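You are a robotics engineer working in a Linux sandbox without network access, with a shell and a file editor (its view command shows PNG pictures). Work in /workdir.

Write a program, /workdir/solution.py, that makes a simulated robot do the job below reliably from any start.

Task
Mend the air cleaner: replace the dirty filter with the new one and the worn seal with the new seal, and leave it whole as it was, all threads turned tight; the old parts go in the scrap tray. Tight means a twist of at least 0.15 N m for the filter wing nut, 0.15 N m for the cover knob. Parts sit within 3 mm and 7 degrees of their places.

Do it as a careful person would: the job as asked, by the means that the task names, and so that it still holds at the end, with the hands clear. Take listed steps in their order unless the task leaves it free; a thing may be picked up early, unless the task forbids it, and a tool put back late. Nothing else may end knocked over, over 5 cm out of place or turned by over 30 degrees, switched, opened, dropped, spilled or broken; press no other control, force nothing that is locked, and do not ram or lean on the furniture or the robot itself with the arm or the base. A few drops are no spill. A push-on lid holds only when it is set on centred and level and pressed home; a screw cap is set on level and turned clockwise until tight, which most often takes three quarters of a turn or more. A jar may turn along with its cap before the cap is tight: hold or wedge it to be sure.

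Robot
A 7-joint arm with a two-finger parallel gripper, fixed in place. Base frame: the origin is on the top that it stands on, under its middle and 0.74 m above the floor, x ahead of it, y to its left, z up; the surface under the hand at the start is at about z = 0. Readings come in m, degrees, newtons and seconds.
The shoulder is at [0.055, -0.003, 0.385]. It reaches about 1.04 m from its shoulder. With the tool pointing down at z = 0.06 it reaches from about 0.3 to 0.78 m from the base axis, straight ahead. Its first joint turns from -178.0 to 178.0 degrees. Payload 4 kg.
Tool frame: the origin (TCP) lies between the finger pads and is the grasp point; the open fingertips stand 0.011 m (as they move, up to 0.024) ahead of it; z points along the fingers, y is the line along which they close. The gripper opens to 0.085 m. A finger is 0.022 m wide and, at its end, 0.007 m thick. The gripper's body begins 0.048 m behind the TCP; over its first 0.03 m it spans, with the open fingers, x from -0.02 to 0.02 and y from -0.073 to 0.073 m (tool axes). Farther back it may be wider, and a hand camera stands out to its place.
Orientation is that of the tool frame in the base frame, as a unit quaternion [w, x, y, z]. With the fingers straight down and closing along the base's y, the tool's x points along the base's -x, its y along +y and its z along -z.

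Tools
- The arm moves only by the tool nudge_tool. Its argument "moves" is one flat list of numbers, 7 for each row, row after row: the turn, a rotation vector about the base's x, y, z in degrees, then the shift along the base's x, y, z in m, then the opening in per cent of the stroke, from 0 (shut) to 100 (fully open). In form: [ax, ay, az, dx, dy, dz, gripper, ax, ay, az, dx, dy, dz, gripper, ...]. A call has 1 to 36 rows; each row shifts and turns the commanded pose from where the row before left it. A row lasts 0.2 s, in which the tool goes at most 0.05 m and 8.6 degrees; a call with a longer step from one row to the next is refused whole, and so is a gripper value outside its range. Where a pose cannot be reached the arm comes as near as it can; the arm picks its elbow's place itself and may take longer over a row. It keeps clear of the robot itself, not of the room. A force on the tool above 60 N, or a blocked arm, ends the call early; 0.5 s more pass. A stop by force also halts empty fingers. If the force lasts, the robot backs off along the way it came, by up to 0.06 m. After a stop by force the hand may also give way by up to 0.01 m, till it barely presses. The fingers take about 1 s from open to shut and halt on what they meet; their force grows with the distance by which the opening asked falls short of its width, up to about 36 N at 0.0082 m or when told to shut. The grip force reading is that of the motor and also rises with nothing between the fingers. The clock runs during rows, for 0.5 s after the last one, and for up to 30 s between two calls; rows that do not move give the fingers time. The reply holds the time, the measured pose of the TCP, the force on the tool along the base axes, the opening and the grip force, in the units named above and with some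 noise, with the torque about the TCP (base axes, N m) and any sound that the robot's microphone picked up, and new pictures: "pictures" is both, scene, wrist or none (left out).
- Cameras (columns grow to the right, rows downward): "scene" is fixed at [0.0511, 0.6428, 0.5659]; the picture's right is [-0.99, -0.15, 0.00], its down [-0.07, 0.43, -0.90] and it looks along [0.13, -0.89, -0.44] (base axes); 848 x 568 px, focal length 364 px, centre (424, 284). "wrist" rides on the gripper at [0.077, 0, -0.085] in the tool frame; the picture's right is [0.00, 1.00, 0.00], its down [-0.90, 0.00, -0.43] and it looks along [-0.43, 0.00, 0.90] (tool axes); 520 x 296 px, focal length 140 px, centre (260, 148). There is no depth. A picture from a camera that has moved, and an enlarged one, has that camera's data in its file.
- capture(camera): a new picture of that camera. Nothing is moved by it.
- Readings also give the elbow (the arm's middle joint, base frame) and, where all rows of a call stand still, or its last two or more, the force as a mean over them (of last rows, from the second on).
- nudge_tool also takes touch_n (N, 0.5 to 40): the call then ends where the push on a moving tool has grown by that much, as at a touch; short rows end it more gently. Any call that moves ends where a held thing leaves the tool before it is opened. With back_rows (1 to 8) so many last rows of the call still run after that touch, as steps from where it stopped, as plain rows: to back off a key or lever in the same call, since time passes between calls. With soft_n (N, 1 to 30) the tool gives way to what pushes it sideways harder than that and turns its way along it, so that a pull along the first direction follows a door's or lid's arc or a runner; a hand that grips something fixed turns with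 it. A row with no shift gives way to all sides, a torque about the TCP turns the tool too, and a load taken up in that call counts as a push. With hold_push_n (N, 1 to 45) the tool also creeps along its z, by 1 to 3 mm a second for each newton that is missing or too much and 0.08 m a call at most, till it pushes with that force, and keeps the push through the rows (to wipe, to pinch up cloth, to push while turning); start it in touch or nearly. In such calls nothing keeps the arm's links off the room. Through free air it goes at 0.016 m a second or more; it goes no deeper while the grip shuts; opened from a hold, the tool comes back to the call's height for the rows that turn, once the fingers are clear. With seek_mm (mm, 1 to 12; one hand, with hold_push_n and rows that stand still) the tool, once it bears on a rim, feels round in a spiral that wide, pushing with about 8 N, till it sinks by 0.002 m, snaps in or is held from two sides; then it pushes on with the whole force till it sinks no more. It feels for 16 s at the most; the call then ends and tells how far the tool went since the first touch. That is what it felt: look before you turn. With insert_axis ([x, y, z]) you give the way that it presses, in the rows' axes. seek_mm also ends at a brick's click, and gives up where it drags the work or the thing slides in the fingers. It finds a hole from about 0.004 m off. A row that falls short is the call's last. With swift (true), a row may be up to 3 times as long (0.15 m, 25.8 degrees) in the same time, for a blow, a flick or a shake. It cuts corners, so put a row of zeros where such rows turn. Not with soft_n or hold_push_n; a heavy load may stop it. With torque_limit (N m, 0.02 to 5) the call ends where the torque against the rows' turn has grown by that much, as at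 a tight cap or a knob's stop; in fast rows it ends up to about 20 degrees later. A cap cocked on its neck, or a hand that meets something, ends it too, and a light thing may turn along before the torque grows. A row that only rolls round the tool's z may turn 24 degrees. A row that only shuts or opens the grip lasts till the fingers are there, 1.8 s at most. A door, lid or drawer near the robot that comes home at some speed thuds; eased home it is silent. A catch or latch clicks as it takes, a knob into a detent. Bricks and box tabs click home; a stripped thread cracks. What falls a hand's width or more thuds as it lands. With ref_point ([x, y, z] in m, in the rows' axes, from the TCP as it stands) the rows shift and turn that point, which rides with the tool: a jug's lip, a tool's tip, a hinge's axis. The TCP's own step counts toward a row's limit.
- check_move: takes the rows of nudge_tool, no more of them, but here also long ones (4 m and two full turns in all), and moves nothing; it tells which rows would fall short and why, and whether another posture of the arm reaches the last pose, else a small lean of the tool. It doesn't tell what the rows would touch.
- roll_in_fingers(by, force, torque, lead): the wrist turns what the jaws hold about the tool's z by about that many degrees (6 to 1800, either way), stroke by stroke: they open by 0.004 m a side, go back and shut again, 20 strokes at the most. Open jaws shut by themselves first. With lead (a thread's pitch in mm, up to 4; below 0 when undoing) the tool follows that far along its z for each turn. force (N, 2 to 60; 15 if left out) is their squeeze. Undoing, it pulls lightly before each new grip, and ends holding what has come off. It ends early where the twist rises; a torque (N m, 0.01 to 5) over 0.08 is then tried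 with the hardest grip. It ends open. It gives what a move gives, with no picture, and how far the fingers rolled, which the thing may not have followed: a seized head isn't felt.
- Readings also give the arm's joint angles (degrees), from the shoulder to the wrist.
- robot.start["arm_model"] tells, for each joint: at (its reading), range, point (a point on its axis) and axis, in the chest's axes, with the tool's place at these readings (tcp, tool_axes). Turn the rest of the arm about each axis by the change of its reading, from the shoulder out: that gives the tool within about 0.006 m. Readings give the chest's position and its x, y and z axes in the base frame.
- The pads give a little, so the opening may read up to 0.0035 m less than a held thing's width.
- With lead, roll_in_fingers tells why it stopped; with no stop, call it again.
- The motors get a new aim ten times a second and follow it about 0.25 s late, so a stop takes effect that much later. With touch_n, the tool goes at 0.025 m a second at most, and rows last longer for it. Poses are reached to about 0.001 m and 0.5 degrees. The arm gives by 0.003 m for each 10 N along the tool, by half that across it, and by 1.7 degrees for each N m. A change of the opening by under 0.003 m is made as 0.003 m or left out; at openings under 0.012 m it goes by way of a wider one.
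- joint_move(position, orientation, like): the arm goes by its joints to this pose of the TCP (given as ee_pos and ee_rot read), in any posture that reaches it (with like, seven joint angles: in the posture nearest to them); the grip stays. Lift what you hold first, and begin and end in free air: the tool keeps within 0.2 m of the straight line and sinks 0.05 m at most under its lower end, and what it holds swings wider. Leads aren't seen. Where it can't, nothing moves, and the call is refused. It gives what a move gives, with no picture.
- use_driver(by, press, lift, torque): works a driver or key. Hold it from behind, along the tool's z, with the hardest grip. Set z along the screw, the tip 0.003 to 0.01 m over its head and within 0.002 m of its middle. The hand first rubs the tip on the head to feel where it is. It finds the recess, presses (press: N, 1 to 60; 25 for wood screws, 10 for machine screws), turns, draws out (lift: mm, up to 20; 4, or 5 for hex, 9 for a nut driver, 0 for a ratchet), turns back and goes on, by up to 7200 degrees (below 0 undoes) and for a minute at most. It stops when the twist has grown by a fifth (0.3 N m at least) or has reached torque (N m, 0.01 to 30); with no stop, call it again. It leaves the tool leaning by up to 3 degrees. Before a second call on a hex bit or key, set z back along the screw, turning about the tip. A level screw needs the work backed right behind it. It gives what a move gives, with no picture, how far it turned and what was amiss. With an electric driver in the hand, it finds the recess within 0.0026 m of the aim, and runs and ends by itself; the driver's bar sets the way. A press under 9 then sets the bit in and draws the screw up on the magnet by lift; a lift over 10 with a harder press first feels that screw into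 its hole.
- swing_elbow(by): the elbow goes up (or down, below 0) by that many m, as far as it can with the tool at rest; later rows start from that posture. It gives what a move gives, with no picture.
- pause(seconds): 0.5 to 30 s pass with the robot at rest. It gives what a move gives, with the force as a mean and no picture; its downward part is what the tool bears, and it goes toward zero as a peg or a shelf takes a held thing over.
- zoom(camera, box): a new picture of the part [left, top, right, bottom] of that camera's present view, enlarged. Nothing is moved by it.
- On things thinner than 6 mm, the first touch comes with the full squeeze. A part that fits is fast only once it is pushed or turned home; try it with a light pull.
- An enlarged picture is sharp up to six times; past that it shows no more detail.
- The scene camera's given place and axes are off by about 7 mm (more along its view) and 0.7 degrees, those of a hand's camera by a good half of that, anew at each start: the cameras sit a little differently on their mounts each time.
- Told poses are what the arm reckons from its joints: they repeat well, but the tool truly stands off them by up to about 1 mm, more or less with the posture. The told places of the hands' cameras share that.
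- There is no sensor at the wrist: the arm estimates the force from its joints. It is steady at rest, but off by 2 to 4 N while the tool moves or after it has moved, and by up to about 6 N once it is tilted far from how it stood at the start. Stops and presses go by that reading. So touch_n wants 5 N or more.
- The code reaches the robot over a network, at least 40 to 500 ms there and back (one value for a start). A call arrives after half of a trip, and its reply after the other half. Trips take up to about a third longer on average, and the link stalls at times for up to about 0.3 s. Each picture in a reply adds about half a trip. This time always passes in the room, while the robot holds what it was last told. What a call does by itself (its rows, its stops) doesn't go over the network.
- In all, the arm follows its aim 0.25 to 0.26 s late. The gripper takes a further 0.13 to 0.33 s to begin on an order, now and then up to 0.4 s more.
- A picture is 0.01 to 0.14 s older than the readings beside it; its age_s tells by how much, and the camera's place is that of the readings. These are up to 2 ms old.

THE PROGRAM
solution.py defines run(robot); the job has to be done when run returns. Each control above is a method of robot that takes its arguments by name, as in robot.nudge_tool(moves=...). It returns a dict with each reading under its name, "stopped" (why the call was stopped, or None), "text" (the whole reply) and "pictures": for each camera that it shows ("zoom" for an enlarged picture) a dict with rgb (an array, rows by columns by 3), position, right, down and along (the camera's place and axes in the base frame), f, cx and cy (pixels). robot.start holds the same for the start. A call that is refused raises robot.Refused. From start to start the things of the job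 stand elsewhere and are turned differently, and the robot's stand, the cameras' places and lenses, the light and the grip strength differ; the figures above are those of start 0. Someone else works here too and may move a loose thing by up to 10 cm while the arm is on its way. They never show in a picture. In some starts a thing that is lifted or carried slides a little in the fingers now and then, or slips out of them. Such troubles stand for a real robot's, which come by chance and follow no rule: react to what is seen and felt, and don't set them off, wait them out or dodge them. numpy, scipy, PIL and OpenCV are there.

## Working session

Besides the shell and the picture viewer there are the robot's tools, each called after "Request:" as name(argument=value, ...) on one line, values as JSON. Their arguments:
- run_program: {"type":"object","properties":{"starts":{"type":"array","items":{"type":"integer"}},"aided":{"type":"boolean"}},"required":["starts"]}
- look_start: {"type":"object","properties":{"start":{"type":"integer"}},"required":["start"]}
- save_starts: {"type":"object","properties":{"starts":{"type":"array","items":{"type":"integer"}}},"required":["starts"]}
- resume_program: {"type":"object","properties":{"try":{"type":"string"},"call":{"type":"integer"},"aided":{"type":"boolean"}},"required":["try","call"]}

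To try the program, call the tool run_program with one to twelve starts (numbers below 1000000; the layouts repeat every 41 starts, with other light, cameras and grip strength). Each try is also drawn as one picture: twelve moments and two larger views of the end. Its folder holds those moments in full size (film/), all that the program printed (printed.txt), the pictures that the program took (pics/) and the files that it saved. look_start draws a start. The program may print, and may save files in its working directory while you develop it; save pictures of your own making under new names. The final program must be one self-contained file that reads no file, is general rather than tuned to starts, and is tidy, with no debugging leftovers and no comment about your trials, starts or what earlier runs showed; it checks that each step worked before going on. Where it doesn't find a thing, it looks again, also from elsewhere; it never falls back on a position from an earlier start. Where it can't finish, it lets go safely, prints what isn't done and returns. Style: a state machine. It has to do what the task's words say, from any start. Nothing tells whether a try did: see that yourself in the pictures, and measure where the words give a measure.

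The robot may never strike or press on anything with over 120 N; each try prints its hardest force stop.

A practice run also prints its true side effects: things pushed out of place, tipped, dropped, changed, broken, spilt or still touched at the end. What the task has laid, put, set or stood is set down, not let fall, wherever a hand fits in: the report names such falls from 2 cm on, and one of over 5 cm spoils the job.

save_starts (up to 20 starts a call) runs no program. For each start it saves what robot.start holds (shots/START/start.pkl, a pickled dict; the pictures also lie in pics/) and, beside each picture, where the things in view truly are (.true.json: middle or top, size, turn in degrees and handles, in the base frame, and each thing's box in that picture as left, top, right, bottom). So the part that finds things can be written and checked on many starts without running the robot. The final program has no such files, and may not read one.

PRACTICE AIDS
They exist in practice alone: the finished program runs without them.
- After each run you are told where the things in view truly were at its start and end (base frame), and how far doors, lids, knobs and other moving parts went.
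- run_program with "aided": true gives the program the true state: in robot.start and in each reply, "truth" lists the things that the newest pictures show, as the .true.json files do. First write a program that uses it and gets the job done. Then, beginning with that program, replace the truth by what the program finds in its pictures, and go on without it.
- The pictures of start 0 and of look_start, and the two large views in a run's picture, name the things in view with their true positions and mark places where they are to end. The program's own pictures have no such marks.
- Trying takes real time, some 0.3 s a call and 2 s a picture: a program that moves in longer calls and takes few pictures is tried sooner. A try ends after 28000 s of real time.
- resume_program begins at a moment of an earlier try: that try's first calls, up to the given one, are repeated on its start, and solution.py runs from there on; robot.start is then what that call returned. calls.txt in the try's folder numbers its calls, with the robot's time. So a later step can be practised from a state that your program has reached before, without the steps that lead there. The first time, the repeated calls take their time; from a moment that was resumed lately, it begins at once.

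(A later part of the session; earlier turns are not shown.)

```bash
cd /workdir && ls && wc -l src/*.py && cat build.sh && cat src/a_base.py src/b_parts.py
```

```text
build.sh
dev
layouts.txt
lg.sh
pics
runs
shots
solution.py
src
start0
tile.py
view
  144 src/a_base.py
  116 src/b_parts.py
  370 src/c_vision.py
  209 src/d_bench.py
  166 src/e_arm.py
  755 src/f_job.py
 1760 total
#!/bin/bash
# build.sh final | build.sh dev [resume-pickle]
cd /workdir
cat src/a_base.py src/b_parts.py src/c_vision.py src/d_bench.py src/e_arm.py src/f_job.py > solution.py
if [ "$1" != final ]; then cat dev/wrap.py >> solution.py; echo "RESUME = '$2'" >> solution.py; fi
python -m pyflakes solution.py 2>/dev/null | head; python -c "import ast;ast.parse(open('solution.py').read())"; wc -l solution.py
"""Service the air cleaner: swap its filter and seal, then close it up tight.

Lengths are in metres, angles in degrees, poses in the robot's base frame.  A part's own frame has
its origin in the middle of its underside and z along its bore.
"""
import contextlib
import dataclasses
import functools
import itertools
import math
from enum import Enum, auto

import cv2
import numpy as np
from scipy import ndimage
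from scipy.optimize import least_squares
from scipy.spatial.transform import Rotation

UP = np.array([0.0, 0.0, 1.0])


class Setback(Exception):
    """A step did not work out; the state machine may try it again."""


# ---------------------------------------------------------------------------------------------
# Geometry
# ---------------------------------------------------------------------------------------------

def rot_z(angle):
    c, s = math.cos(math.radians(angle)), math.sin(math.radians(angle))
    return np.array([[c, -s, 0], [s, c, 0], [0, 0, 1]])


def rot_y(angle):
    c, s = math.cos(math.radians(angle)), math.sin(math.radians(angle))
    return np.array([[c, 0, s], [0, 1, 0], [-s, 0, c]])


def wrap(angle, period=360):
    return (angle + period / 2) % period - period / 2


def at_height(point, z):
    return np.array([point[0], point[1], z])


def apart(a, b):
    """Horizontal distance."""
    return math.hypot(a[0] - b[0], a[1] - b[1])


def circle(radius, z, count=64):
    angle = np.arange(count) * 2 * np.pi / count
    return np.stack([radius * np.cos(angle), radius * np.sin(angle), np.full(count, z)], 1)


def lathe(*profile):
    """Corner points of a convex solid of revolution with these (radius, z) rings."""
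    return np.vstack([circle(radius, z) for radius, z in profile])


def box(xs, ys, zs):
    return np.array(list(itertools.product(xs, ys, zs)), float)


@dataclasses.dataclass
class Pose:
    p: np.ndarray
    R: np.ndarray = dataclasses.field(default_factory=lambda: np.eye(3))

    def __matmul__(self, other):
        return Pose(self.p + self.R @ other.p, self.R @ other.R)

    def inverse(self):
        return Pose(-self.R.T @ self.p, self.R.T)

    def apply(self, points):
        return points @ self.R.T + self.p

    def moved(self, shift):
        return Pose(self.p + shift, self.R)

    @property
    def yaw(self):
        """Heading of the x axis, read off the y axis so that it holds at any lean."""
        side = np.cross(UP, self.R[:, 0]) @ self.R[:, 1]
        y = self.R[:, 1] * (1 if side >= 0 else -1)
        return math.degrees(math.atan2(-y[0], y[1]))

    @property
    def tilt(self):
        return math.degrees(math.acos(np.clip(self.R[2, 2], -1, 1)))


# ---------------------------------------------------------------------------------------------
# The robot's build
# ---------------------------------------------------------------------------------------------

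SHOULDER = np.array([0.06, 0.0, 0.385])
UPPER_ARM, FOREARM, WRIST_TO_TCP = 0.4208, 0.3143, 0.3095
STROKE = 0.085
PAD_HALF_WIDTH, PAD_LENGTH = 0.011, 0.0375


def tool_axes(yaw, lean=0.0):
    """Fingers down with the camera towards `yaw`; a lean swings them that way, the camera up."""
    return rot_z(yaw) @ rot_y(-lean) @ np.diag([1.0, -1.0, -1.0])


def lean_of(pose):
    return math.degrees(math.atan2(pose.R[2, 0], -pose.R[2, 2]))


def bearing(point):
    return math.degrees(math.atan2(point[1] - SHOULDER[1], point[0] - SHOULDER[0]))


def polar(angle, radius, z):
    return at_height(SHOULDER, z) + rot_z(angle)[:, 0] * radius


def fingertip(width):
    """How far the fingertips stand ahead of the TCP at this opening."""
    return math.sqrt(0.0575 ** 2 - (0.037 - (STROKE - width) / 2) ** 2) - 0.033


def finger_boxes(width):
    """The fingers and the front of the gripper as (xs, ys, zs) ranges in the tool frame."""
    half, tip = width / 2, fingertip(width)
    boxes = [((-0.02, 0.02), (-0.05, 0.05), (-0.07, -0.048)),
             ((-0.036, 0.036), (-0.045, 0.045), (-0.11, -0.075))]
    for side in (1, -1):
        boxes += [((-0.011, 0.011), (side * half, side * (half + 0.008)), (tip - PAD_LENGTH, tip)),
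                  ((-0.014, 0.014), (side * half, side * (half + 0.02)), (tip - 0.05, tip - 0.02)),
                  ((-0.019, 0.019), (side * (half + 0.002), side * (half + 0.03)), (-0.07, tip - 0.045)),
                  ((-0.02, 0.02), (side * 0.03, side * 0.073), (-0.095, -0.05))]
    return boxes


WRIST_BOXES = [((0.04, 0.10), (-0.02, 0.02), (-0.125, -0.085)),
               ((-0.055, -0.035), (-0.02, 0.02), (-0.125, -0.087)),
               ((0.0, 0.08), (-0.046, 0.046), (-0.175, -0.145)),
               ((-0.042, 0.042), (-0.042, 0.042), (-0.35, -0.11))]


# ---------------------------------------------------------------------------------------------
# The parts
# ---------------------------------------------------------------------------------------------

@dataclasses.dataclass(frozen=True, eq=False)
class Part:
    name: str
    radius: float
    height: float
    pieces: tuple              # convex solids that make up its outline
    rings: tuple               # other sharp circles: (radius, z, +1 if the tint is higher inside)
    tint: tuple                # weights of red, green and blue that set it off from its background
    hue: tuple                 # ranges of ln(R/G) and of ln(G/B) on it
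    patch: tuple               # (inner radius, outer radius, z) of the ring that shows this hue
    seat: float = 0.0          # height of its underside when fitted
    grip_width: float = 0.0
    grip_level: float = 0.0    # how far above its underside the fingertips end
    squeeze: float = 0.0       # the opening to ask for when holding it
    leans: tuple = (0,)        # leans of the hand that can work it on the stud, best first
    lead: float = 0.0          # pitch of its thread
    free_run: float = 0.0      # how far above its seat it rests before its thread or push fit takes
    period: float = 0.0        # the turn after which it looks the same, 0 if round
    tilts: tuple = (90,)       # tilts at which it can lie once it has fallen over
    shiny: bool = False        # its brightness varies too much to go by


def knob_ribs():
    rib = np.vstack([box((0.013,), (-0.003, 0.003), (0.0102, 0.0218)),
                     box((0.0163,), (-0.0013, 0.0013), (0.0102, 0.0218))])
    return tuple(rib @ rot_z(angle).T for angle in np.arange(22.5, 360, 45))


def nut_wings():
    wing = np.array([(x, y, z) for y in (-0.0017, 0.0017) for x, z in
                     ((0.007, 0.002), (0.007, 0.009), (0.0115, 0.017), (0.018, 0.017), (0.02, 0.012))])
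    return wing, wing @ rot_z(180).T


def seal(name, tint, hue):
    return Part(name, 0.023, 0.010, (lathe((0.023, 0), (0.023, 0.010)),), ((0.0133, 0.010, -1),),
                tint, hue, (0.014, 0.022, 0.008), seat=0.030, grip_width=0.046, grip_level=0.002,
                squeeze=0.041, leans=(30, 40, 50, 58, -30), free_run=0.015)


def filter_element(name, hue, free_run=0.0):
    return Part(name, 0.029, 0.048, (lathe((0.029, 0.045), (0.029, 0.048)),), ((0.0047, 0.048, -1),),
                (1, 0, -1.2), hue, (0.008, 0.027, 0.048), seat=0.040, grip_width=0.058,
                grip_level=0.034, leans=(0, 15, 25, 35, 45, -20), free_run=free_run)


TAN = ((0.10, 0.55), (0.15, 0.70))
NEW_SEAL = seal("new seal", (-1, 1.5, -0.5), ((-2.5, -0.25), (0.08, 1.2)))
WORN_SEAL = seal("worn seal", (1, 0, -1.3), TAN)
NEW_FILTER = filter_element("new filter", ((0.45, 1.5), (0.55, 2.5)), free_run=NEW_SEAL.free_run)
DIRTY_FILTER = filter_element("dirty filter", TAN)
NUT = Part("wing nut", 0.020, 0.017,
           (lathe((0.0095, 0), (0.0095, 0.0078), (0.0083, 0.009)), *nut_wings()), (),
           (-1, 2, -1), ((-0.05, 0.55), (0.2, 3.0)), (0.005, 0.010, 0.008), seat=0.088,
           grip_width=0.019, grip_level=0.0017, lead=0.00125, free_run=0.007, period=180,
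           tilts=(90, 110), shiny=True)
COVER = Part("cover", 0.0495, 0.098,
             (lathe((0.0497, 0.002), (0.046, 0.080), (0.042, 0.084)),
              lathe((0.020, 0.084), (0.020, 0.097), (0.019, 0.098))), ((0.004, 0.098, -1),),
             (1, -0.7, -0.3), ((0.45, 2.5), (-0.3, 0.55)), (0.026, 0.042, 0.07), seat=0.030,
             grip_width=0.040, grip_level=0.0862)
KNOB = Part("knob", 0.016, 0.023,
            (lathe((0.011, 0), (0.011, 0.0093)), lathe((0.0146, 0.0093), (0.0146, 0.022), (0.0137, 0.023)),
             *knob_ribs()), (),
            (-0.5, -0.25, -0.25), ((-0.20, 0.30), (-0.20, 0.35)), (0.0, 0.013, 0.020), seat=0.128,
            grip_width=0.030, grip_level=0.008, lead=0.001, free_run=0.0065, period=45, tilts=(67, 90, 180))
PAN = Part("base", 0.053, 0.040, (), ((0.050, 0.030, 1), (0.051, 0.040, -1)),
           (0.33, 0.33, 0.33), ((-0.20, 0.35), (-0.20, 0.40)), (0.025, 0.058, 0.030))

STUD_TIP = 0.137
PLATE_SIZE, PLATE_RADIUS, PLATE_HEIGHT = np.array([0.16, 0.12]), 0.10, 0.015
COVER_SHOULDER = 0.084
TRAY_SIZE, TRAY_HEIGHT, TRAY_WALL, TRAY_FLOOR = np.array([0.19, 0.14]), 0.03, 0.01, 0.004


@functools.cache
def pinch(width, low, high, lean):
    """The tool pose that centres the pads on the z axis between two heights, fingertips at the lower."""
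    axes, tip = tool_axes(0, lean), fingertip(width)
    pad = box(np.linspace(-PAD_HALF_WIDTH, PAD_HALF_WIDTH, 23), (0,),
              np.linspace(tip - PAD_LENGTH, tip, 38)) @ axes.T
    level = low - pad[:, 2].min()
    return Pose(np.array([-pad[pad[:, 2] + level <= high, 0].mean(), 0, level]), axes)


def grip_on(part, lean):
    """Pose of the tool in the frame of an upright part that it holds with this lean."""
    return pinch(part.grip_width, part.grip_level, part.height, lean)


def waist(part):
    """The point of a part about which it is gripped."""
    return UP * (part.grip_level + part.height) / 2


def envelope(part):
    return lathe((part.radius, 0), (part.radius, part.height))[::4]


def whole(part):
    """The part with an outline that holds from any side."""
    pieces = (lathe((part.radius, 0), (part.radius, part.height)),) if len(part.pieces) == 1 else part.pieces
    return dataclasses.replace(part, pieces=pieces, rings=())


def resting(part, place, heading, tilt):
    """The pose of a part that lies on this place with its top tilted towards `heading`."""
    axes = rot_z(heading) @ rot_y(tilt) @ rot_z(90)
    lowest = (np.vstack(whole(part).pieces) @ axes[2]).min()
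    return Pose(place - at_height(axes[:, 2] * part.height / 2, lowest), axes)
```

```bash
cd /workdir && cat src/c_vision.py
```

```text
# ---------------------------------------------------------------------------------------------
# Seeing
# ---------------------------------------------------------------------------------------------

def sample(image, pixels):
    """Interpolate an image at an array of (column, row) places; zero outside it."""
    pixels = (pixels - 0.5).astype(np.float32)
    return cv2.remap(image, pixels[..., 0], pixels[..., 1], cv2.INTER_LINEAR)


def ramp(value, low, high):
    return np.clip((value - low) / (high - low), 0, 1)


def band(value, limits, soft=0.06):
    return ramp(value, limits[0] - soft, limits[0] + soft) * ramp(value, limits[1] + soft, limits[1] - soft)


def told_camera(picture):
    axes = np.stack([picture["right"], picture["down"], picture["along"]], 1)
    return Pose(np.array(picture["position"]), Rotation.from_matrix(axes).as_matrix())


class View:
    """A picture with its camera.  A wrist view also knows the hand and which pixels that hides."""

    def __init__(self, picture, hand=None, seat=None, width=None):
        self.rgb = cv2.GaussianBlur(picture["rgb"].astype(np.float32), (0, 0), 0.7)
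        self.focal, self.centre = picture["f"], np.array([picture["cx"], picture["cy"]])
        self.camera, self.hand, self.width = told_camera(picture), hand, width
        self.clear = np.ones(self.rgb.shape[:2], np.float32)
        logs = np.log(self.rgb + 6)
        self.light = logs.mean(-1)
        self.red_green, self.green_blue = logs[..., 0] - logs[..., 1], logs[..., 1] - logs[..., 2]
        if hand is not None:
            self.reseat(seat)

    def reseat(self, seat):
        """Put the camera at this pose on the hand, and hide nothing but the hand."""
        self.camera = self.hand @ seat
        self.clear[:] = 1
        for ranges in finger_boxes(self.width):
            self.hide(self.hand.apply(box(*ranges)))

    def hide(self, points):
        corners = cv2.convexHull(np.clip(self.project(points), -3000, 3000).astype(np.int32))
        cv2.fillConvexPoly(self.clear, corners, 0)
        cv2.polylines(self.clear, [corners], True, 0, 5)

    def project(self, points):
        local = (points - self.camera.p) @ self.camera.R
        return self.centre + self.focal * local[..., :2] / np.maximum(local[..., 2:], 1e-3)

    def pixel_size(self, point):
        return max((point - self.camera.p) @ self.camera.R[:, 2], 0.02) / self.focal

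    def tinted(self, part):
        tint = self.rgb @ np.float32(part.tint)
        return tint * 300 / (self.rgb.sum(-1) + 18) if part.shiny else tint

    def coloured_like(self, part):
        return (band(self.red_green, part.hue[0]) * band(self.green_blue, part.hue[1])).astype(np.float32)

    def bench_top(self):
        """How much each pixel looks like the bare bench, the bluest broad surface within reach."""
        blue = cv2.GaussianBlur(-self.red_green - self.green_blue, (0, 0), 0.8)
        spots = self.project(np.array([[polar(angle, radius, 0) for angle in range(-110, 111, 2)]
                                       for radius in np.arange(0.2, 0.85, 0.02)]))
        seen = sample(self.clear, spots) > 0.99
        if seen.sum() < 50:
            return np.zeros_like(blue)
        blues, lights = sample(blue, spots)[seen], sample(self.light, spots)[seen]
        level = np.median(blues[blues > np.percentile(blues, 92) - 0.12])
        light = np.median(lights[blues > level - 0.1])
        return (band(blue - level, (-0.16, 0.3), 0.04) * ramp(self.light - light, 0.65, 0.5)
                * self.clear).astype(np.float32)


class Grid:
    """Square cells over a stretch of the bench; arrays on it are indexed [y, x]."""

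    def __init__(self, middle, half, step):
        self.step = step
        self.xs, self.ys = (m + np.arange(-h, h + step / 2, step) for m, h in
                            zip(middle[:2], np.broadcast_to(half, 2)))
        self.x, self.y = np.meshgrid(self.xs, self.ys)

    def points(self, z=0.0):
        return np.stack([self.x, self.y, np.full(self.x.shape, z)], -1)

    def distance(self, point):
        return np.hypot(self.x - point[0], self.y - point[1])

    def pixels(self, points):
        return (points[..., :2] - (self.xs[0], self.ys[0])) / self.step + 0.5

    def best(self, score):
        cell = np.unravel_index(np.argmax(score), score.shape)
        return np.array([self.x[cell], self.y[cell], 0.0]), float(score[cell])


def mean_over(kernel, values, valid):
    """Mean of the valid values under a kernel at every cell, and the share that was valid."""
    kernel = kernel.astype(np.float32) / kernel.sum()
    share = cv2.filter2D(valid, -1, kernel, borderType=cv2.BORDER_CONSTANT)
    total = cv2.filter2D(values * valid, -1, kernel, borderType=cv2.BORDER_CONSTANT)
    return total / np.maximum(share, 0.05), share


def colour_match(view, part, grid, support):
    """For each cell, how well the part standing there explains the colours; NaN where unseen."""
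    inner, outer, z = part.patch
    margin = PLATE_RADIUS if part is PAN else part.radius * 1.1
    reach = Grid((0, 0), math.ceil(margin * 1.5 / grid.step) * grid.step, grid.step).distance((0, 0))
    pixels = view.project(grid.points(support + z))
    colour, valid = sample(view.coloured_like(part), pixels), sample(view.clear, pixels)
    inside, share = mean_over((reach >= inner) & (reach <= outer), colour, valid)
    around, _ = mean_over((reach >= margin) & (reach <= margin * 1.5), colour, valid)
    return np.where(share > 0.6, inside - around, np.nan)


def agreed(scores):
    """Per cell the mean of the two best views, so that a hidden view does no harm."""
    ranked = -np.sort(-np.array(scores), axis=0)
    best = np.nan_to_num(ranked[0], nan=-1.0)
    if len(scores) == 1:
        return best
    return (best + np.where(np.isnan(ranked[1]), 0.6 * best, ranked[1])) / 2


def outline(view, part, pose, spacing=5):
    """Points on the part's visible edges (own frame), with the picture direction of falling tint."""
    eye = pose.inverse().apply(view.camera.p)
    hulls, points, normals = [], [np.zeros((0, 3))], [np.zeros((0, 2))]
    for piece in part.pieces:
        pixels = view.project(pose.apply(piece))
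        order = cv2.convexHull(pixels.astype(np.float32), returnPoints=False)[:, 0]
        hulls.append((piece[order], pixels[order]))

    def uncovered(found, skip=None):
        pixels = view.project(pose.apply(found))
        keep = np.ones(len(found), bool)
        for index, (_, hull) in enumerate(hulls):
            if index != skip:
                contour = hull.astype(np.float32)
                keep &= [cv2.pointPolygonTest(contour, tuple(map(float, p)), True) < -1.5 for p in pixels]
        return keep

    for index, (corners, pixels) in enumerate(hulls):
        sides = np.roll(pixels, -1, 0) - pixels
        lengths = np.linalg.norm(sides, axis=1) + 1e-9
        ends = np.cumsum(lengths)
        along = np.arange(spacing / 2, ends[-1], spacing)
        side = np.searchsorted(ends, along)
        share = (1 - (ends[side] - along) / lengths[side])[:, None]
        found = corners[side] * (1 - share) + np.roll(corners, -1, 0)[side] * share
        normal = sides[side][:, ::-1] * (1, -1) / lengths[side][:, None]
        normal *= np.sign(np.sum((pixels[side] - pixels.mean(0)) * normal, 1))[:, None]
        keep = uncovered(found, index) if len(found) else np.zeros(0, bool)
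        points.append(found[keep])
        normals.append(normal[keep])
    for radius, z, sign in part.rings:
        count = int(np.clip(2 * np.pi * radius / view.pixel_size(pose.p) / spacing, 12, 120))
        found = circle(radius, z, count)
        pixels = view.project(pose.apply(found))
        normal = (np.roll(pixels, -1, 0) - np.roll(pixels, 1, 0))[:, ::-1] * (1, -1)
        normal *= sign * np.sign(np.sum((pixels - pixels.mean(0)) * normal, 1))[:, None]
        normal /= np.linalg.norm(normal, axis=1, keepdims=True) + 1e-9
        # A bore's wall shows only where it faces the camera, its dark depth only where it does not.
        facing = np.sum((found - eye)[:, :2] * found[:, :2], 1) / radius / abs(eye[2] - z)
        keep = facing > 0.05 if part is PAN else (facing < 0.05) | (radius < 0.01)
        points.append(found[keep])
        normals.append(normal[keep])
    points, normals = np.vstack(points), np.vstack(normals)
    if len(points):
        keep = sample(view.clear, view.project(pose.apply(points))[None])[0] > 0.99
        points, normals = points[keep], normals[keep]
    return points, normals


def trace(view, part, pose, reach):
    """Find the picture's edges within `reach` (m) of the part's outline.

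    Returns the model points, the pixels found for them, their normals and which ones are sharp.
    """
    points, normals = outline(view, part, pose)
    if not len(points):
        return points, normals, normals, np.zeros(0, bool)
    pixels = view.project(pose.apply(points))
    span = max(2.0, reach / view.pixel_size(pose.apply(UP * part.height)))
    steps = np.arange(-span - 1, span + 1.01, 0.5)
    places = pixels[:, None] + normals[:, None] * steps[:, None]
    profile = sample(view.tinted(part), places)
    valid = sample(view.clear, places) > 0.99
    fall = (profile[:, :-4] - profile[:, 4:]) * (valid[:, :-4] & valid[:, 4:])
    steps = steps[2:-2]
    peak = np.clip(np.argmax(fall * (1 - 0.4 * (steps / span) ** 2), 1), 1, len(steps) - 2)
    before, top, after = (fall[np.arange(len(peak)), peak + k] for k in (-1, 0, 1))
    offset = steps[peak] + 0.25 * np.clip((before - after) / np.minimum(before - 2 * top + after, -1e-6), -2, 2)
    sharp = (top > 3.5) & (top >= before) & (top >= after)
    return points, pixels + normals * offset[:, None], normals, sharp


def misfit(view, pose, traced):
    """Distances (mm) from the outline at this pose to the traced edges."""
    points, pixels, normals, sharp = traced
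    error = np.sum((view.project(pose.apply(points)) - pixels) * normals, 1)
    return (error * view.pixel_size(pose.apply(points.mean(0))) * 1000)[sharp] if len(points) else error


def fit_outline(view, part, place, spreads, reach):
    """Adjust the numbers that `place` turns into a pose until the outline lies on the picture's edges.

    `spreads` says how far from zero each number is likely to be.  Returns the numbers and the share
    of the outline that the picture bears out.
    """
    spreads = np.array(spreads, float)
    scaled = np.zeros(len(spreads))
    for stage in (reach, reach / 2, reach / 4, 0.001, 0.001):
        traced = trace(view, part, place(scaled * spreads), stage)
        if traced[3].sum() < 10:
            return scaled * spreads, 0.0
        scaled = least_squares(lambda x: np.r_[misfit(view, place(x * spreads), traced), 0.3 * x], scaled,
                               loss="cauchy", f_scale=max(0.25, stage * 200), max_nfev=25).x
    pose = place(scaled * spreads)
    traced = trace(view, part, pose, 0.002)
    close = abs(misfit(view, pose, traced)) < max(0.5, 700 * view.pixel_size(pose.p))
    return scaled * spreads, close.sum() / max(len(traced[3]), 25)


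def best_overlay(view, part, poses, shifts):
    """The pose and the shift, of those given, that lay the outline best on the picture's edges."""
    step = np.linalg.norm(shifts[1] - shifts[0]) / view.pixel_size(poses[0].p)
    tint = cv2.GaussianBlur(view.tinted(part), (0, 0), max(0.8, 0.5 * step))
    fall = -np.dstack([cv2.Sobel(tint, -1, 1, 0), cv2.Sobel(tint, -1, 0, 1)]) / 8
    fall *= (view.clear / np.sqrt((fall ** 2).sum(-1) + (4 / max(2, step)) ** 2))[..., None]
    best = -1.0, poses[0], shifts[0]
    for pose in poses:
        points, normals = outline(view, part, pose, spacing=8)
        if len(points) >= 10:
            agreement = (sample(fall, view.project(pose.apply(points) + shifts[:, None])) * normals).sum(-1)
            scores = (np.maximum(agreement, 0) ** 3).mean(1)
            if scores.max() > best[0]:
                best = scores.max(), pose, shifts[scores.argmax()]
    return best[1:]


def turns_of(part, pose):
    """The poses that a part which is not round could be in, turned about its own axis."""
    turns = np.arange(-part.period / 2, part.period / 2, 5) if part.period else [0]
    return [pose @ Pose(np.zeros(3), rot_z(turn)) for turn in turns]


def has_colour(view, part, pose):
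    inner, outer, z = part.patch
    pixels = view.project(pose.apply(circle((inner + outer) / 2, z)))[None]
    seen = sample(view.clear, pixels)
    return (sample(view.coloured_like(part), pixels) * seen).sum() > 0.3 * seen.sum() > 0


def measure_standing(view, part, near, within):
    """Pose of a part that stands upright at the height of `near`, and how sure that is (0 to 1)."""
    step = max(0.001, within / 20)
    shifts = Grid((0, 0), within, step).points().reshape(-1, 3)
    guess, shift = best_overlay(view, part, turns_of(part, Pose(near)), shifts)

    def place(x):
        return Pose(near + shift + (x[0], x[1], 0), guess.R @ rot_z(x[2]))

    numbers, sure = fit_outline(view, part, place, (0.005, 0.005, 8), 0.002 + step)
    return place(numbers), sure * has_colour(view, part, place(numbers))


def measure_fallen(view, part, places, within):
    """Pose of a part that lies anyhow near one of these places, and how sure that is (0 to 1)."""
    shape, step = whole(part), within / 20
    shifts = Grid((0, 0), within, step).points().reshape(-1, 3)
    middle = Pose(UP * part.height / 2)

    def fit(model, guess, freedom):
        def place(x):
            turn = rot_z(x[5]) @ guess.R @ Rotation.from_rotvec(x[3:5].tolist() + [0], degrees=True).as_matrix()
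            return Pose((guess @ middle).p + x[:3], turn) @ middle.inverse()

        spreads = (0.005, 0.005, 0.008 * freedom, 15 * freedom, 15 * freedom, 15)
        numbers, sure = fit_outline(view, model, place, spreads, 0.002 + step)
        return place(numbers), sure * has_colour(view, part, place(numbers)), model

    found = []
    for place in places:
        found.append((*measure_standing(view, part, place, within), part))
        for tilt in part.tilts:
            poses = [resting(part, place, heading, tilt) for heading in range(0, 360, 10)]
            guess, shift = best_overlay(view, shape, poses, shifts)
            found.append(fit(shape, guess.moved(shift), 0.01))
    if max(sure for _, sure, _ in found) < 0.6:
        found = [fit(model, pose, 1) for pose, _, model in found]
    return max(found, key=lambda result: result[1])[:2]


def measure_held(view, part, expected):
    """Pose in the tool frame of the part between the pads, and how sure that is (0 to 1).

    One picture tells depth poorly, so that is left alone unless the part has plainly slid.
    """
    hand, pivot, model = view.hand, expected.apply(waist(part)), part
    if part.squeeze:
        squash = (1, min(1, view.width / part.grip_width), 1)
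        model = dataclasses.replace(part, pieces=(part.pieces[0] * squash,))
    results = []
    for span, spreads in ((0.001, (0.003, 0.0005, 1e-6, 1e-3, 8)),
                          (0.014, (0.002, 0.0005, 0.003, 1e-3 if part.lead else 2, 8))):
        slides = Grid((0, 0), span, 0.001).points().reshape(-1, 3)[:, (0, 2, 1)] * (1, 1, span > 0.001)
        guess, shift = best_overlay(view, model, turns_of(part, hand @ expected), slides @ hand.R.T)

        def in_hand(x):
            swing = Pose(pivot + shift @ hand.R + x[:3], rot_y(x[3])) @ Pose(-pivot)
            return swing @ hand.inverse() @ guess @ Pose(np.zeros(3), rot_z(x[4] * bool(part.period)))

        numbers, sure = fit_outline(view, model, lambda x: hand @ in_hand(x), spreads, 0.0025)
        results.append((in_hand(numbers), sure * has_colour(view, part, hand @ in_hand(numbers))))
        if results[-1][1] > 0.6 and np.linalg.norm(results[-1][0].p - expected.p) < 0.0015:
            return results[-1]
    return max(results, key=lambda result: result[1])


def calibrate_seat(views, seat, spot):
    """Find the wrist camera's true seat, and the cover's place, from several views of the cover."""
    spreads = np.array([0.004] * 3 + [0.006] * 3 + [0.03] * 2)
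    scaled = np.zeros(8)

    def apply(x):
        shift, turn, slide = np.split(x * spreads, (3, 6))
        trial = seat @ Pose(shift, Rotation.from_rotvec(turn).as_matrix())
        for view in views:
            view.camera = view.hand @ trial
        return trial, Pose(spot + (*slide, 0))

    def errors(x, traced):
        pose = apply(x)[1]
        return np.concatenate([misfit(view, pose, edges) for view, edges in zip(views, traced)] + [x])

    for reach in (0.016, 0.008, 0.004, 0.0015, 0.001):
        traced = [trace(view, COVER, apply(scaled)[1], reach) for view in views]
        scaled = least_squares(errors, scaled, args=(traced,), loss="cauchy", f_scale=max(0.4, reach * 200)).x
    seat, pose = apply(scaled)
    sure = min(np.sum(abs(misfit(view, pose, edges)) < 0.6) / max(len(edges[3]), 25)
               for view, edges in zip(views, traced))
    return seat, pose.p, sure


def tray_match(views, grid, last=None):
    """Best (pose, score) for the tray: a patch of its size that is not bench, with bench around it."""
    pixels = [view.project(grid.points(TRAY_HEIGHT / 2)) for view in views]
    valid = sum(sample(view.clear, uv) for view, uv in zip(views, pixels))
    bench = sum(sample(view.bench_top(), uv) for view, uv in zip(views, pixels)) / np.maximum(valid, 1e-3)
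    valid = np.minimum(valid, 1)
    cells = Grid((0, 0), math.ceil(0.16 / grid.step) * grid.step, grid.step).points()
    best = Pose(np.zeros(3)), -1.0
    for yaw in range(0, 180, 3):
        beyond = (abs((cells @ rot_z(yaw))[..., :2]) - TRAY_SIZE / 2).max(-1)
        inside, share = mean_over(beyond < -0.004, bench, valid)
        around, rim = mean_over((beyond > 0.004) & (beyond < 0.03), bench, valid)
        moved = 0 if last is None else ramp(grid.distance(last), 0.015, 0.03)
        spot, score = grid.best(np.where((share > 0.45) & (rim > 0.35), around - inside - 0.15 * moved, -1))
        if score > best[1]:
            best = Pose(spot, rot_z(yaw)), score
    return best
```

```bash
cd /workdir && cat src/d_bench.py src/e_arm.py
```

```text
# ---------------------------------------------------------------------------------------------
# The work place
# ---------------------------------------------------------------------------------------------

@dataclasses.dataclass
class Solid:
    """An upright prism from the bench to `top`: a rectangle with these half sides, grown by a radius."""
    pose: Pose
    top: float
    radius: float = 0.0
    half: tuple = (0.0, 0.0)

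    @classmethod
    def of(cls, part, pose):
        middle, points = pose.apply(UP * part.height / 2), pose.apply(envelope(part))
        return cls(Pose(middle), points[:, 2].max(), max(apart(point, middle) for point in points))

    def beside(self, points):
        local = abs((points - self.pose.p) @ self.pose.R)[..., :2] - self.half
        return np.linalg.norm(np.maximum(local, 0), axis=-1) + np.minimum(local.max(-1), 0) - self.radius

    def distance(self, points):
        beside, above = self.beside(points), points[..., 2] - self.top
        return np.where((beside > 0) & (above > 0), np.hypot(beside, above), np.maximum(beside, above))

    def corners(self, margin=0.0):
        (x, y), ring = self.half, circle(self.radius + margin, 0, 16)
        corners = box((-x, x), (-y, y), (0, self.top))[:, None] + ring
        return Pose(at_height(self.pose.p, 0), self.pose.R).apply(corners.reshape(-1, 3))


ROBOT_STAND = [Solid(Pose(np.array([0.0225, 0.0425, 0])), 0.10, half=(0.1025, 0.1675)),
               Solid(Pose(SHOULDER), 0.30, 0.055), Solid(Pose(np.array([-0.05, 0.17, 0])), 0.30, 0.04)]


def arm_posture(hand):
    """The wrist and the elbow (kept up) for this tool pose, and the degrees left to a joint's limit."""
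    wrist = hand.p - WRIST_TO_TCP * hand.R[:, 2]
    span = np.linalg.norm(wrist - SHOULDER)
    cosine = (span ** 2 - UPPER_ARM ** 2 - FOREARM ** 2) / (2 * UPPER_ARM * FOREARM)
    bend = math.acos(min(1.0, max(-1.0, cosine)))
    tilt = (math.atan2(apart(wrist, SHOULDER), wrist[2] - SHOULDER[2])
            - math.atan2(FOREARM * math.sin(bend), UPPER_ARM + FOREARM * math.cos(bend)))
    upper_arm = rot_z(bearing(wrist)) @ rot_y(math.degrees(tilt))
    forearm = upper_arm @ rot_y(math.degrees(bend))[:, 2]
    flex = math.acos(min(1.0, forearm @ hand.R[:, 2]))
    margin = min(145 - math.degrees(bend), 117 - math.degrees(flex), 112 - abs(bearing(wrist)),
                 (UPPER_ARM + FOREARM - span) * 600)
    return wrist, SHOULDER + UPPER_ARM * upper_arm[:, 2], margin


@functools.cache
def hand_points(width):
    """Points all over the hand, in the tool frame."""
    return np.vstack([box(*(np.linspace(low, high, 2 + int(abs(high - low) / 0.035)) for low, high in ranges))
                      for ranges in finger_boxes(width) + WRIST_BOXES])


class Bench:
    """Where things are, and how much room they leave."""

    LEVELS = np.arange(0, 0.40, 0.01)
    TALLEST = 0.28
    BLOCKED = 100

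    def __init__(self):
        self.grid = Grid((0.25, 0), (0.9, 1.05), 0.01)
        self.stud, self.plate_yaw = None, 0
        self.tray = None
        self.stack = [WORN_SEAL, DIRTY_FILTER, NUT, COVER, KNOB]
        self.loose = {}
        self.bare = np.ones(self.grid.x.shape, np.float32)
        self.room = np.ones((len(self.LEVELS), *self.grid.x.shape))

    def solids(self, without=()):
        """The known things; `without` names parts, PAN (the whole cleaner) or Goal.TRAY to leave out."""
        found = ROBOT_STAND + [Solid.of(part, pose) for part, pose in self.loose.items() if part not in without]
        if self.stud is not None and PAN not in without:
            middle = Pose(self.stud)
            found += [self.plate(self.plate_yaw), Solid(middle, PAN.height, PAN.radius), Solid(middle, STUD_TIP, 0.006)]
            found += [Solid(middle, part.seat + part.height, part.grip_width / 2 if part is COVER else part.radius)
                      for part in self.stack]
            if COVER in self.stack:
                found.append(Solid(middle, COVER.seat + COVER_SHOULDER, COVER.radius))
        if self.tray is not None and Goal.TRAY not in without:
            x, y = (TRAY_SIZE - TRAY_WALL) / 2
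            for middle, half in (((x, 0), (0, y)), ((-x, 0), (0, y)), ((0, y), (x, 0)), ((0, -y), (x, 0))):
                found.append(Solid(self.tray @ Pose(at_height(middle, 0)), TRAY_HEIGHT, TRAY_WALL / 2, half))
        return found

    def plate(self, yaw):
        return Solid(Pose(self.stud, rot_z(yaw)), PLATE_HEIGHT, 0.005, PLATE_SIZE / 2)

    def tray_block(self):
        return Solid(self.tray, TRAY_HEIGHT, half=TRAY_SIZE / 2)

    def in_tray(self, point):
        return self.tray_block().beside(point) < -TRAY_WALL

    def stands_free(self, part):
        return part in self.loose and self.loose[part].tilt < 8 and self.loose[part].p[2] < 0.003

    def lies_in_tray(self, part):
        return part in self.loose and self.in_tray(self.loose[part].apply(UP * part.height / 2))

    def supports(self, part, place):
        """The heights of all that a part could be lying on near this place."""
        levels = {0.0} | {solid.top for solid in self.solids((part,))[len(ROBOT_STAND):]
                          if solid.beside(place) < 0.02 and solid.top != STUD_TIP}
        if apart(place, self.stud) < PAN.radius + 0.01:
            levels.add(COVER.seat)
        if self.in_tray(place):
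            levels = levels - {0.0} | {TRAY_FLOOR}
        return sorted(levels)

    def mask(self, view, without=()):
        """Hide the known things in a view."""
        for solid in self.solids(without):
            if solid.top < view.camera.p[2] - 0.05:
                view.hide(solid.corners(0.003))
        return view

    def chart_bare(self, views):
        """Map the bare bench: all that some view shows as such."""
        seen = np.max([sample(view.bench_top(), view.project(self.grid.points())) for view in views], axis=0)
        self.bare = ndimage.binary_opening(seen > 0.6, iterations=2).astype(np.float32)
        cells = self.grid.points()
        self.plate_yaw = min(range(0, 180, 3), key=lambda yaw: np.sum(
            seen * ramp(self.plate(yaw).beside(cells), 0.02, -0.02)))

    def known(self):
        """The map of the bare bench, with what the job's own things stand on."""
        if self.tray is None:
            return self.bare
        cells, own = self.grid.points(), self.solids()[len(ROBOT_STAND):] + [self.tray_block()]
        return np.maximum(self.bare, np.min([solid.beside(cells) for solid in own], 0) < 0.02)

    def chart_room(self, views):
        """Map the distance to unknown things, which fill all space that no line of sight has crossed."""
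        free = np.zeros(self.room.shape, bool)
        for view in views:
            backdrop = view.bench_top()
            for solid in self.solids()[:1] + self.solids()[len(ROBOT_STAND):] + [self.tray_block()]:
                corners = np.clip(view.project(solid.corners(0.015)), -3000, 3000).astype(np.int32)
                cv2.fillConvexPoly(backdrop, cv2.convexHull(corners), 1)
            backdrop = cv2.morphologyEx(backdrop * view.clear, cv2.MORPH_OPEN, np.ones((5, 5)))
            free |= np.array([sample(backdrop, view.project(self.grid.points(z))) > 0.5 for z in self.LEVELS])
        free[self.LEVELS > self.TALLEST] = True
        filled = np.logical_and.accumulate(~ndimage.binary_opening(free, np.ones((3, 1, 1))), axis=0)
        filled &= ndimage.binary_opening(filled[2])
        self.room = (ndimage.distance_transform_edt(~filled) - ndimage.distance_transform_edt(filled)) * 0.01

    def awkwardness(self, hand, points, solids):
        """Zero for a tool pose with ample reach and room for these points of it; over 4 for a bad one."""
        wrist, elbow, margin = arm_posture(hand)
        forearm = np.linspace(wrist, elbow, 6)[:4, None] + box(*[(-0.035, 0.035)] * 3)
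        points = np.vstack([hand.apply(points), *forearm])
        cells = np.c_[points[:, 2] / 0.01, self.grid.pixels(points)[:, ::-1] - 0.5]
        unknown = ndimage.map_coordinates(self.room, cells.T, order=1, mode="nearest").min()
        known = min(solid.distance(points).min() for solid in solids)
        return (5 * max(0, 1 - margin / 12) ** 2 + 5 * max(0, 1 - known / 0.02) ** 2 + self.BLOCKED * (known < 0.001)
                + 2 * float(np.clip(1 - unknown / 0.04, 0, 2)) ** 2)

    def spot(self, part, views, near=None, rejected=()):
        """The most likely place of a part, by its colour and the bare bench around it, and its score."""
        step = max(0.0025, part.radius / 8)
        grid = Grid((0.25, 0), (0.9, 1.05), step) if near is None else Grid(near, 0.25, step)
        support = COVER.seat if part is COVER and part in self.stack else 0.0
        score = agreed([colour_match(view, part, grid, support) for view in views])
        reach = Grid((0, 0), 0.16, 0.01).distance((0, 0)) - (PLATE_RADIUS if support or part is PAN else part.radius)
        around, _ = mean_over((reach > 0.015) & (reach < 0.05), self.known(), np.ones_like(self.bare))
        score *= 0.4 + 0.6 * ramp(sample(around, self.grid.pixels(grid.points())), 0.2, 0.7)
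        for place in rejected:
            score[grid.distance(place) < min(part.radius + 0.015, 0.04)] = -1
        place, score = grid.best(score)
        return at_height(place, support), score

    def parking(self, part, rejected=()):
        """Good places to set a part aside: near the cleaner, with room all round and out of the way."""
        cells = self.grid.points()
        room = ndimage.distance_transform_edt(self.bare) * self.grid.step
        for solid in self.solids((part,)) + [self.tray_block()]:
            room = np.minimum(room, solid.beside(cells))
        for other, pose in self.loose.items():
            if other in (NEW_SEAL, NEW_FILTER) and part is COVER:
                lane = Pose(pose.p, rot_z(bearing(pose.p))) @ Pose(np.array([-0.08, 0, 0]))
                room = np.minimum(room, Solid(lane, 0, half=(0.08, 0.02)).beside(cells))
        for place in rejected:
            room = np.minimum(room, self.grid.distance(place))
        reach = self.grid.distance(SHOULDER)
        score = (np.minimum(room - part.radius, 0.075) - 0.06 * self.grid.distance(self.stud)
                 - np.maximum(0, abs(reach - 0.47) - 0.14))
        score[abs(np.arctan2(self.grid.y, self.grid.x - SHOULDER[0])) > math.radians(98)] = -1
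        places = []
        for _ in range(4):
            places.append(self.grid.best(score)[0])
            score[self.grid.distance(places[-1]) < 0.03] = -1
        return places

    def tray_places(self, part):
        """Free places for a part in the tray; the first part leaves room for the second."""
        x, y = TRAY_SIZE / 2 - TRAY_WALL - part.radius - 0.011
        places = self.tray.apply(box(np.linspace(-x, x, 5), (-y, 0, y), (TRAY_FLOOR,)))
        others = [pose.p for other, pose in self.loose.items() if other is not part and self.in_tray(pose.p)]
        if not others:
            return [place for place in places if apart(place, self.tray.p) >= x - 0.001]
        return [place for place in places if all(apart(place, other) > 0.062 for other in others)]


# ---------------------------------------------------------------------------------------------
# Moving
# ---------------------------------------------------------------------------------------------

FAST, CARRY, GENTLE, SLOW, CREEP = 0.04, 0.02, 0.01, 0.003, 0.001    # metres a row


def turn_between(a, b):
    return Rotation.from_matrix(b.R @ a.R.T).as_rotvec(degrees=True)


def straight(start, end):
    turn = turn_between(start, end)
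    return lambda s: Pose(start.p + s * (end.p - start.p),
                          Rotation.from_rotvec(s * turn, degrees=True).as_matrix() @ start.R)


def swings(start, end, roll):
    """Ways between two tool poses on which the wrist goes round the shoulder and unwinds `roll`.

    The hand changes its heading only while it hangs straight down, which keeps the wrist from flipping.
    """
    def coordinates(pose, roll):
        wrist = pose.p - WRIST_TO_TCP * pose.R[:, 2]
        angle = bearing(wrist)
        return np.array([angle, apart(wrist, SHOULDER), pose.p[2],
                         roll + wrap(pose.yaw - angle - roll), lean_of(pose)])

    def way(first, last, s):
        angle, radius, z, turn, lean = first + s * (last - first)
        axes = tool_axes(angle + turn, lean)
        return Pose(at_height(polar(angle, radius, 0) + WRIST_TO_TCP * axes[:, 2], z), axes)

    first, last = coordinates(start, roll), coordinates(end, 0)
    knots = [first, last]
    if abs(first[3] - last[3]) > 10:
        knots[1:1] = [np.r_[(2 * near + far)[:3] / 3, near[3], 0]
                      for near, far in ((first, last), (last, first)) if abs(near[4]) > 10]
    return [functools.partial(way, *pair) for pair in zip(knots, knots[1:])]


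class Arm:
    """The robot's controls.  Rows add to the commanded pose, so that is tracked as `aim`."""

    def __init__(self, robot):
        self.robot, self.reading = robot, robot.start
        self.aim, self.opening = self.pose, STROKE
        self.lens = robot.start["pictures"]["wrist"]
        self.seat = self.pose.inverse() @ told_camera(self.lens)

    @property
    def pose(self):
        w, *xyz = self.reading["ee_rot"]
        return Pose(np.array(self.reading["ee_pos"]), Rotation.from_quat([*xyz, w]).as_matrix())

    @property
    def width(self):
        return self.reading["width"]

    @property
    def twist(self):
        return self.reading["torque"][2]

    @property
    def roll(self):
        return self.reading["joint angles"][6]

    def rows(self, poses):
        """Rows through these poses, rounded so that the robot takes them as they are, and their end."""
        values, end = [], self.aim
        for pose in poses:
            turn, shift = turn_between(end, pose).round(1), (pose.p - end.p).round(4)
            values += [*turn.tolist(), *shift.tolist(), 100 * self.opening / STROKE]
            end = Pose(end.p + shift, Rotation.from_rotvec(turn, degrees=True).as_matrix() @ end.R)
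        return values, end

    def follow(self, poses, **guard):
        """One row to each pose.  True if the guard (a touch or a torque) ended the move."""
        moves, end = self.rows(poses)
        self.reading = self.robot.nudge_tool(moves=moves, **guard)
        stopped = self.reading["stopped"] or next((key for key in self.reading if "out of reach" in key), None)
        self.aim = self.pose if stopped else end
        if stopped and not (guard and "asked" in stopped):
            raise Setback(stopped)
        return bool(stopped)

    def glide(self, way, pace, **guard):
        """Follow way(0) to way(1) with a soft start and end.  True if the guard ended the move."""
        marks = [way(s) for s in np.linspace(0, 1, 13)]
        length = 12 * max(max(np.linalg.norm(b.p - a.p) / pace,
                              np.linalg.norm(turn_between(a, b)) / min(7.5, 300 * pace))
                          for a, b in zip(marks, marks[1:]))
        if length * pace < 0.0003:
            return False
        calls = math.ceil(length / 34)
        count = math.ceil(length / calls) + 2
        steps = np.minimum(3, np.minimum(np.arange(count), np.arange(count)[::-1]) + 1)
        return any(self.follow([way((call + share) / calls) for share in np.cumsum(steps) / steps.sum()], **guard)
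                   for call in range(calls))

    def go(self, target, pace, **guard):
        return self.glide(straight(self.aim, target), pace, **guard)

    def settle(self, target, pace=GENTLE):
        """Go to a pose in free air and take out what the readings show to be left."""
        self.go(target, pace)
        error = max(np.linalg.norm(self.pose.p - target.p) * 1000, np.linalg.norm(turn_between(self.pose, target)))
        if error > 5:
            raise Setback("something is in the hand's way")
        if error > 0.7:
            self.aim = straight(self.aim, self.pose)(1 if error > 1.5 else 0.5)
            self.go(target, GENTLE)

    def feel(self, target, pace, force=6):
        """Go straight towards a pose.  True if something stopped the tool twice at the same place."""
        stop = None
        while self.go(target, pace if stop is None else min(pace, 0.002), touch_n=force):
            if stop is not None and np.linalg.norm(self.pose.p - stop) < 0.0012:
                return True
            stop = self.pose.p
        return False

    def let_up(self, target):
        """End a push with the fingertips, which the robot may report as a thing leaving the tool."""
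        with contextlib.suppress(Setback):
            self.go(target, SLOW)
        self.go(target, SLOW)

    def seek(self):
        """Feel round for a hole, pressing down."""
        self.reading = self.robot.nudge_tool(moves=self.rows([self.aim] * 3)[0], hold_push_n=8, seek_mm=3,
                                             insert_axis=[0, 0, -1])
        self.aim = self.pose

    def grip(self, opening):
        """Open or shut the fingers; asked twice, since a soft thing's give can end the call."""
        self.opening = min(opening, STROKE)
        try:
            self.follow([self.aim])
        except Setback:
            self.follow([self.aim])

    def raise_elbow(self):
        if abs(self.reading["joint angles"][2]) > 35:
            self.reading = self.robot.swing_elbow(by=0.3)

    def can_follow(self, poses):
        return "would fall short" not in self.robot.check_move(moves=self.rows(poses)[0])

    def look(self):
        return View(self.robot.capture(camera="wrist")["pictures"]["wrist"], self.pose, self.seat, self.width)

    def look_from_scene(self):
        return View(self.robot.capture(camera="scene")["pictures"]["scene"])

    def close_up(self, point, half):
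        """An enlarged wrist view that reaches `half` above and below a point."""
        x, y, depth = (self.pose @ self.seat).inverse().apply(point)
        size = np.array(self.lens["rgb"].shape[1::-1])
        reach = size / size[1] * np.clip(self.lens["f"] * half / depth, 25, size[1] / 2)
        middle = np.array([self.lens["cx"], self.lens["cy"]]) + self.lens["f"] * np.array([x, y]) / depth
        middle = np.clip(middle, reach, size - reach)
        reply = self.robot.zoom(camera="wrist", box=[int(edge) for edge in (*(middle - reach), *(middle + reach))])
        return View(reply["pictures"]["zoom"], self.pose, self.seat, self.width)
```

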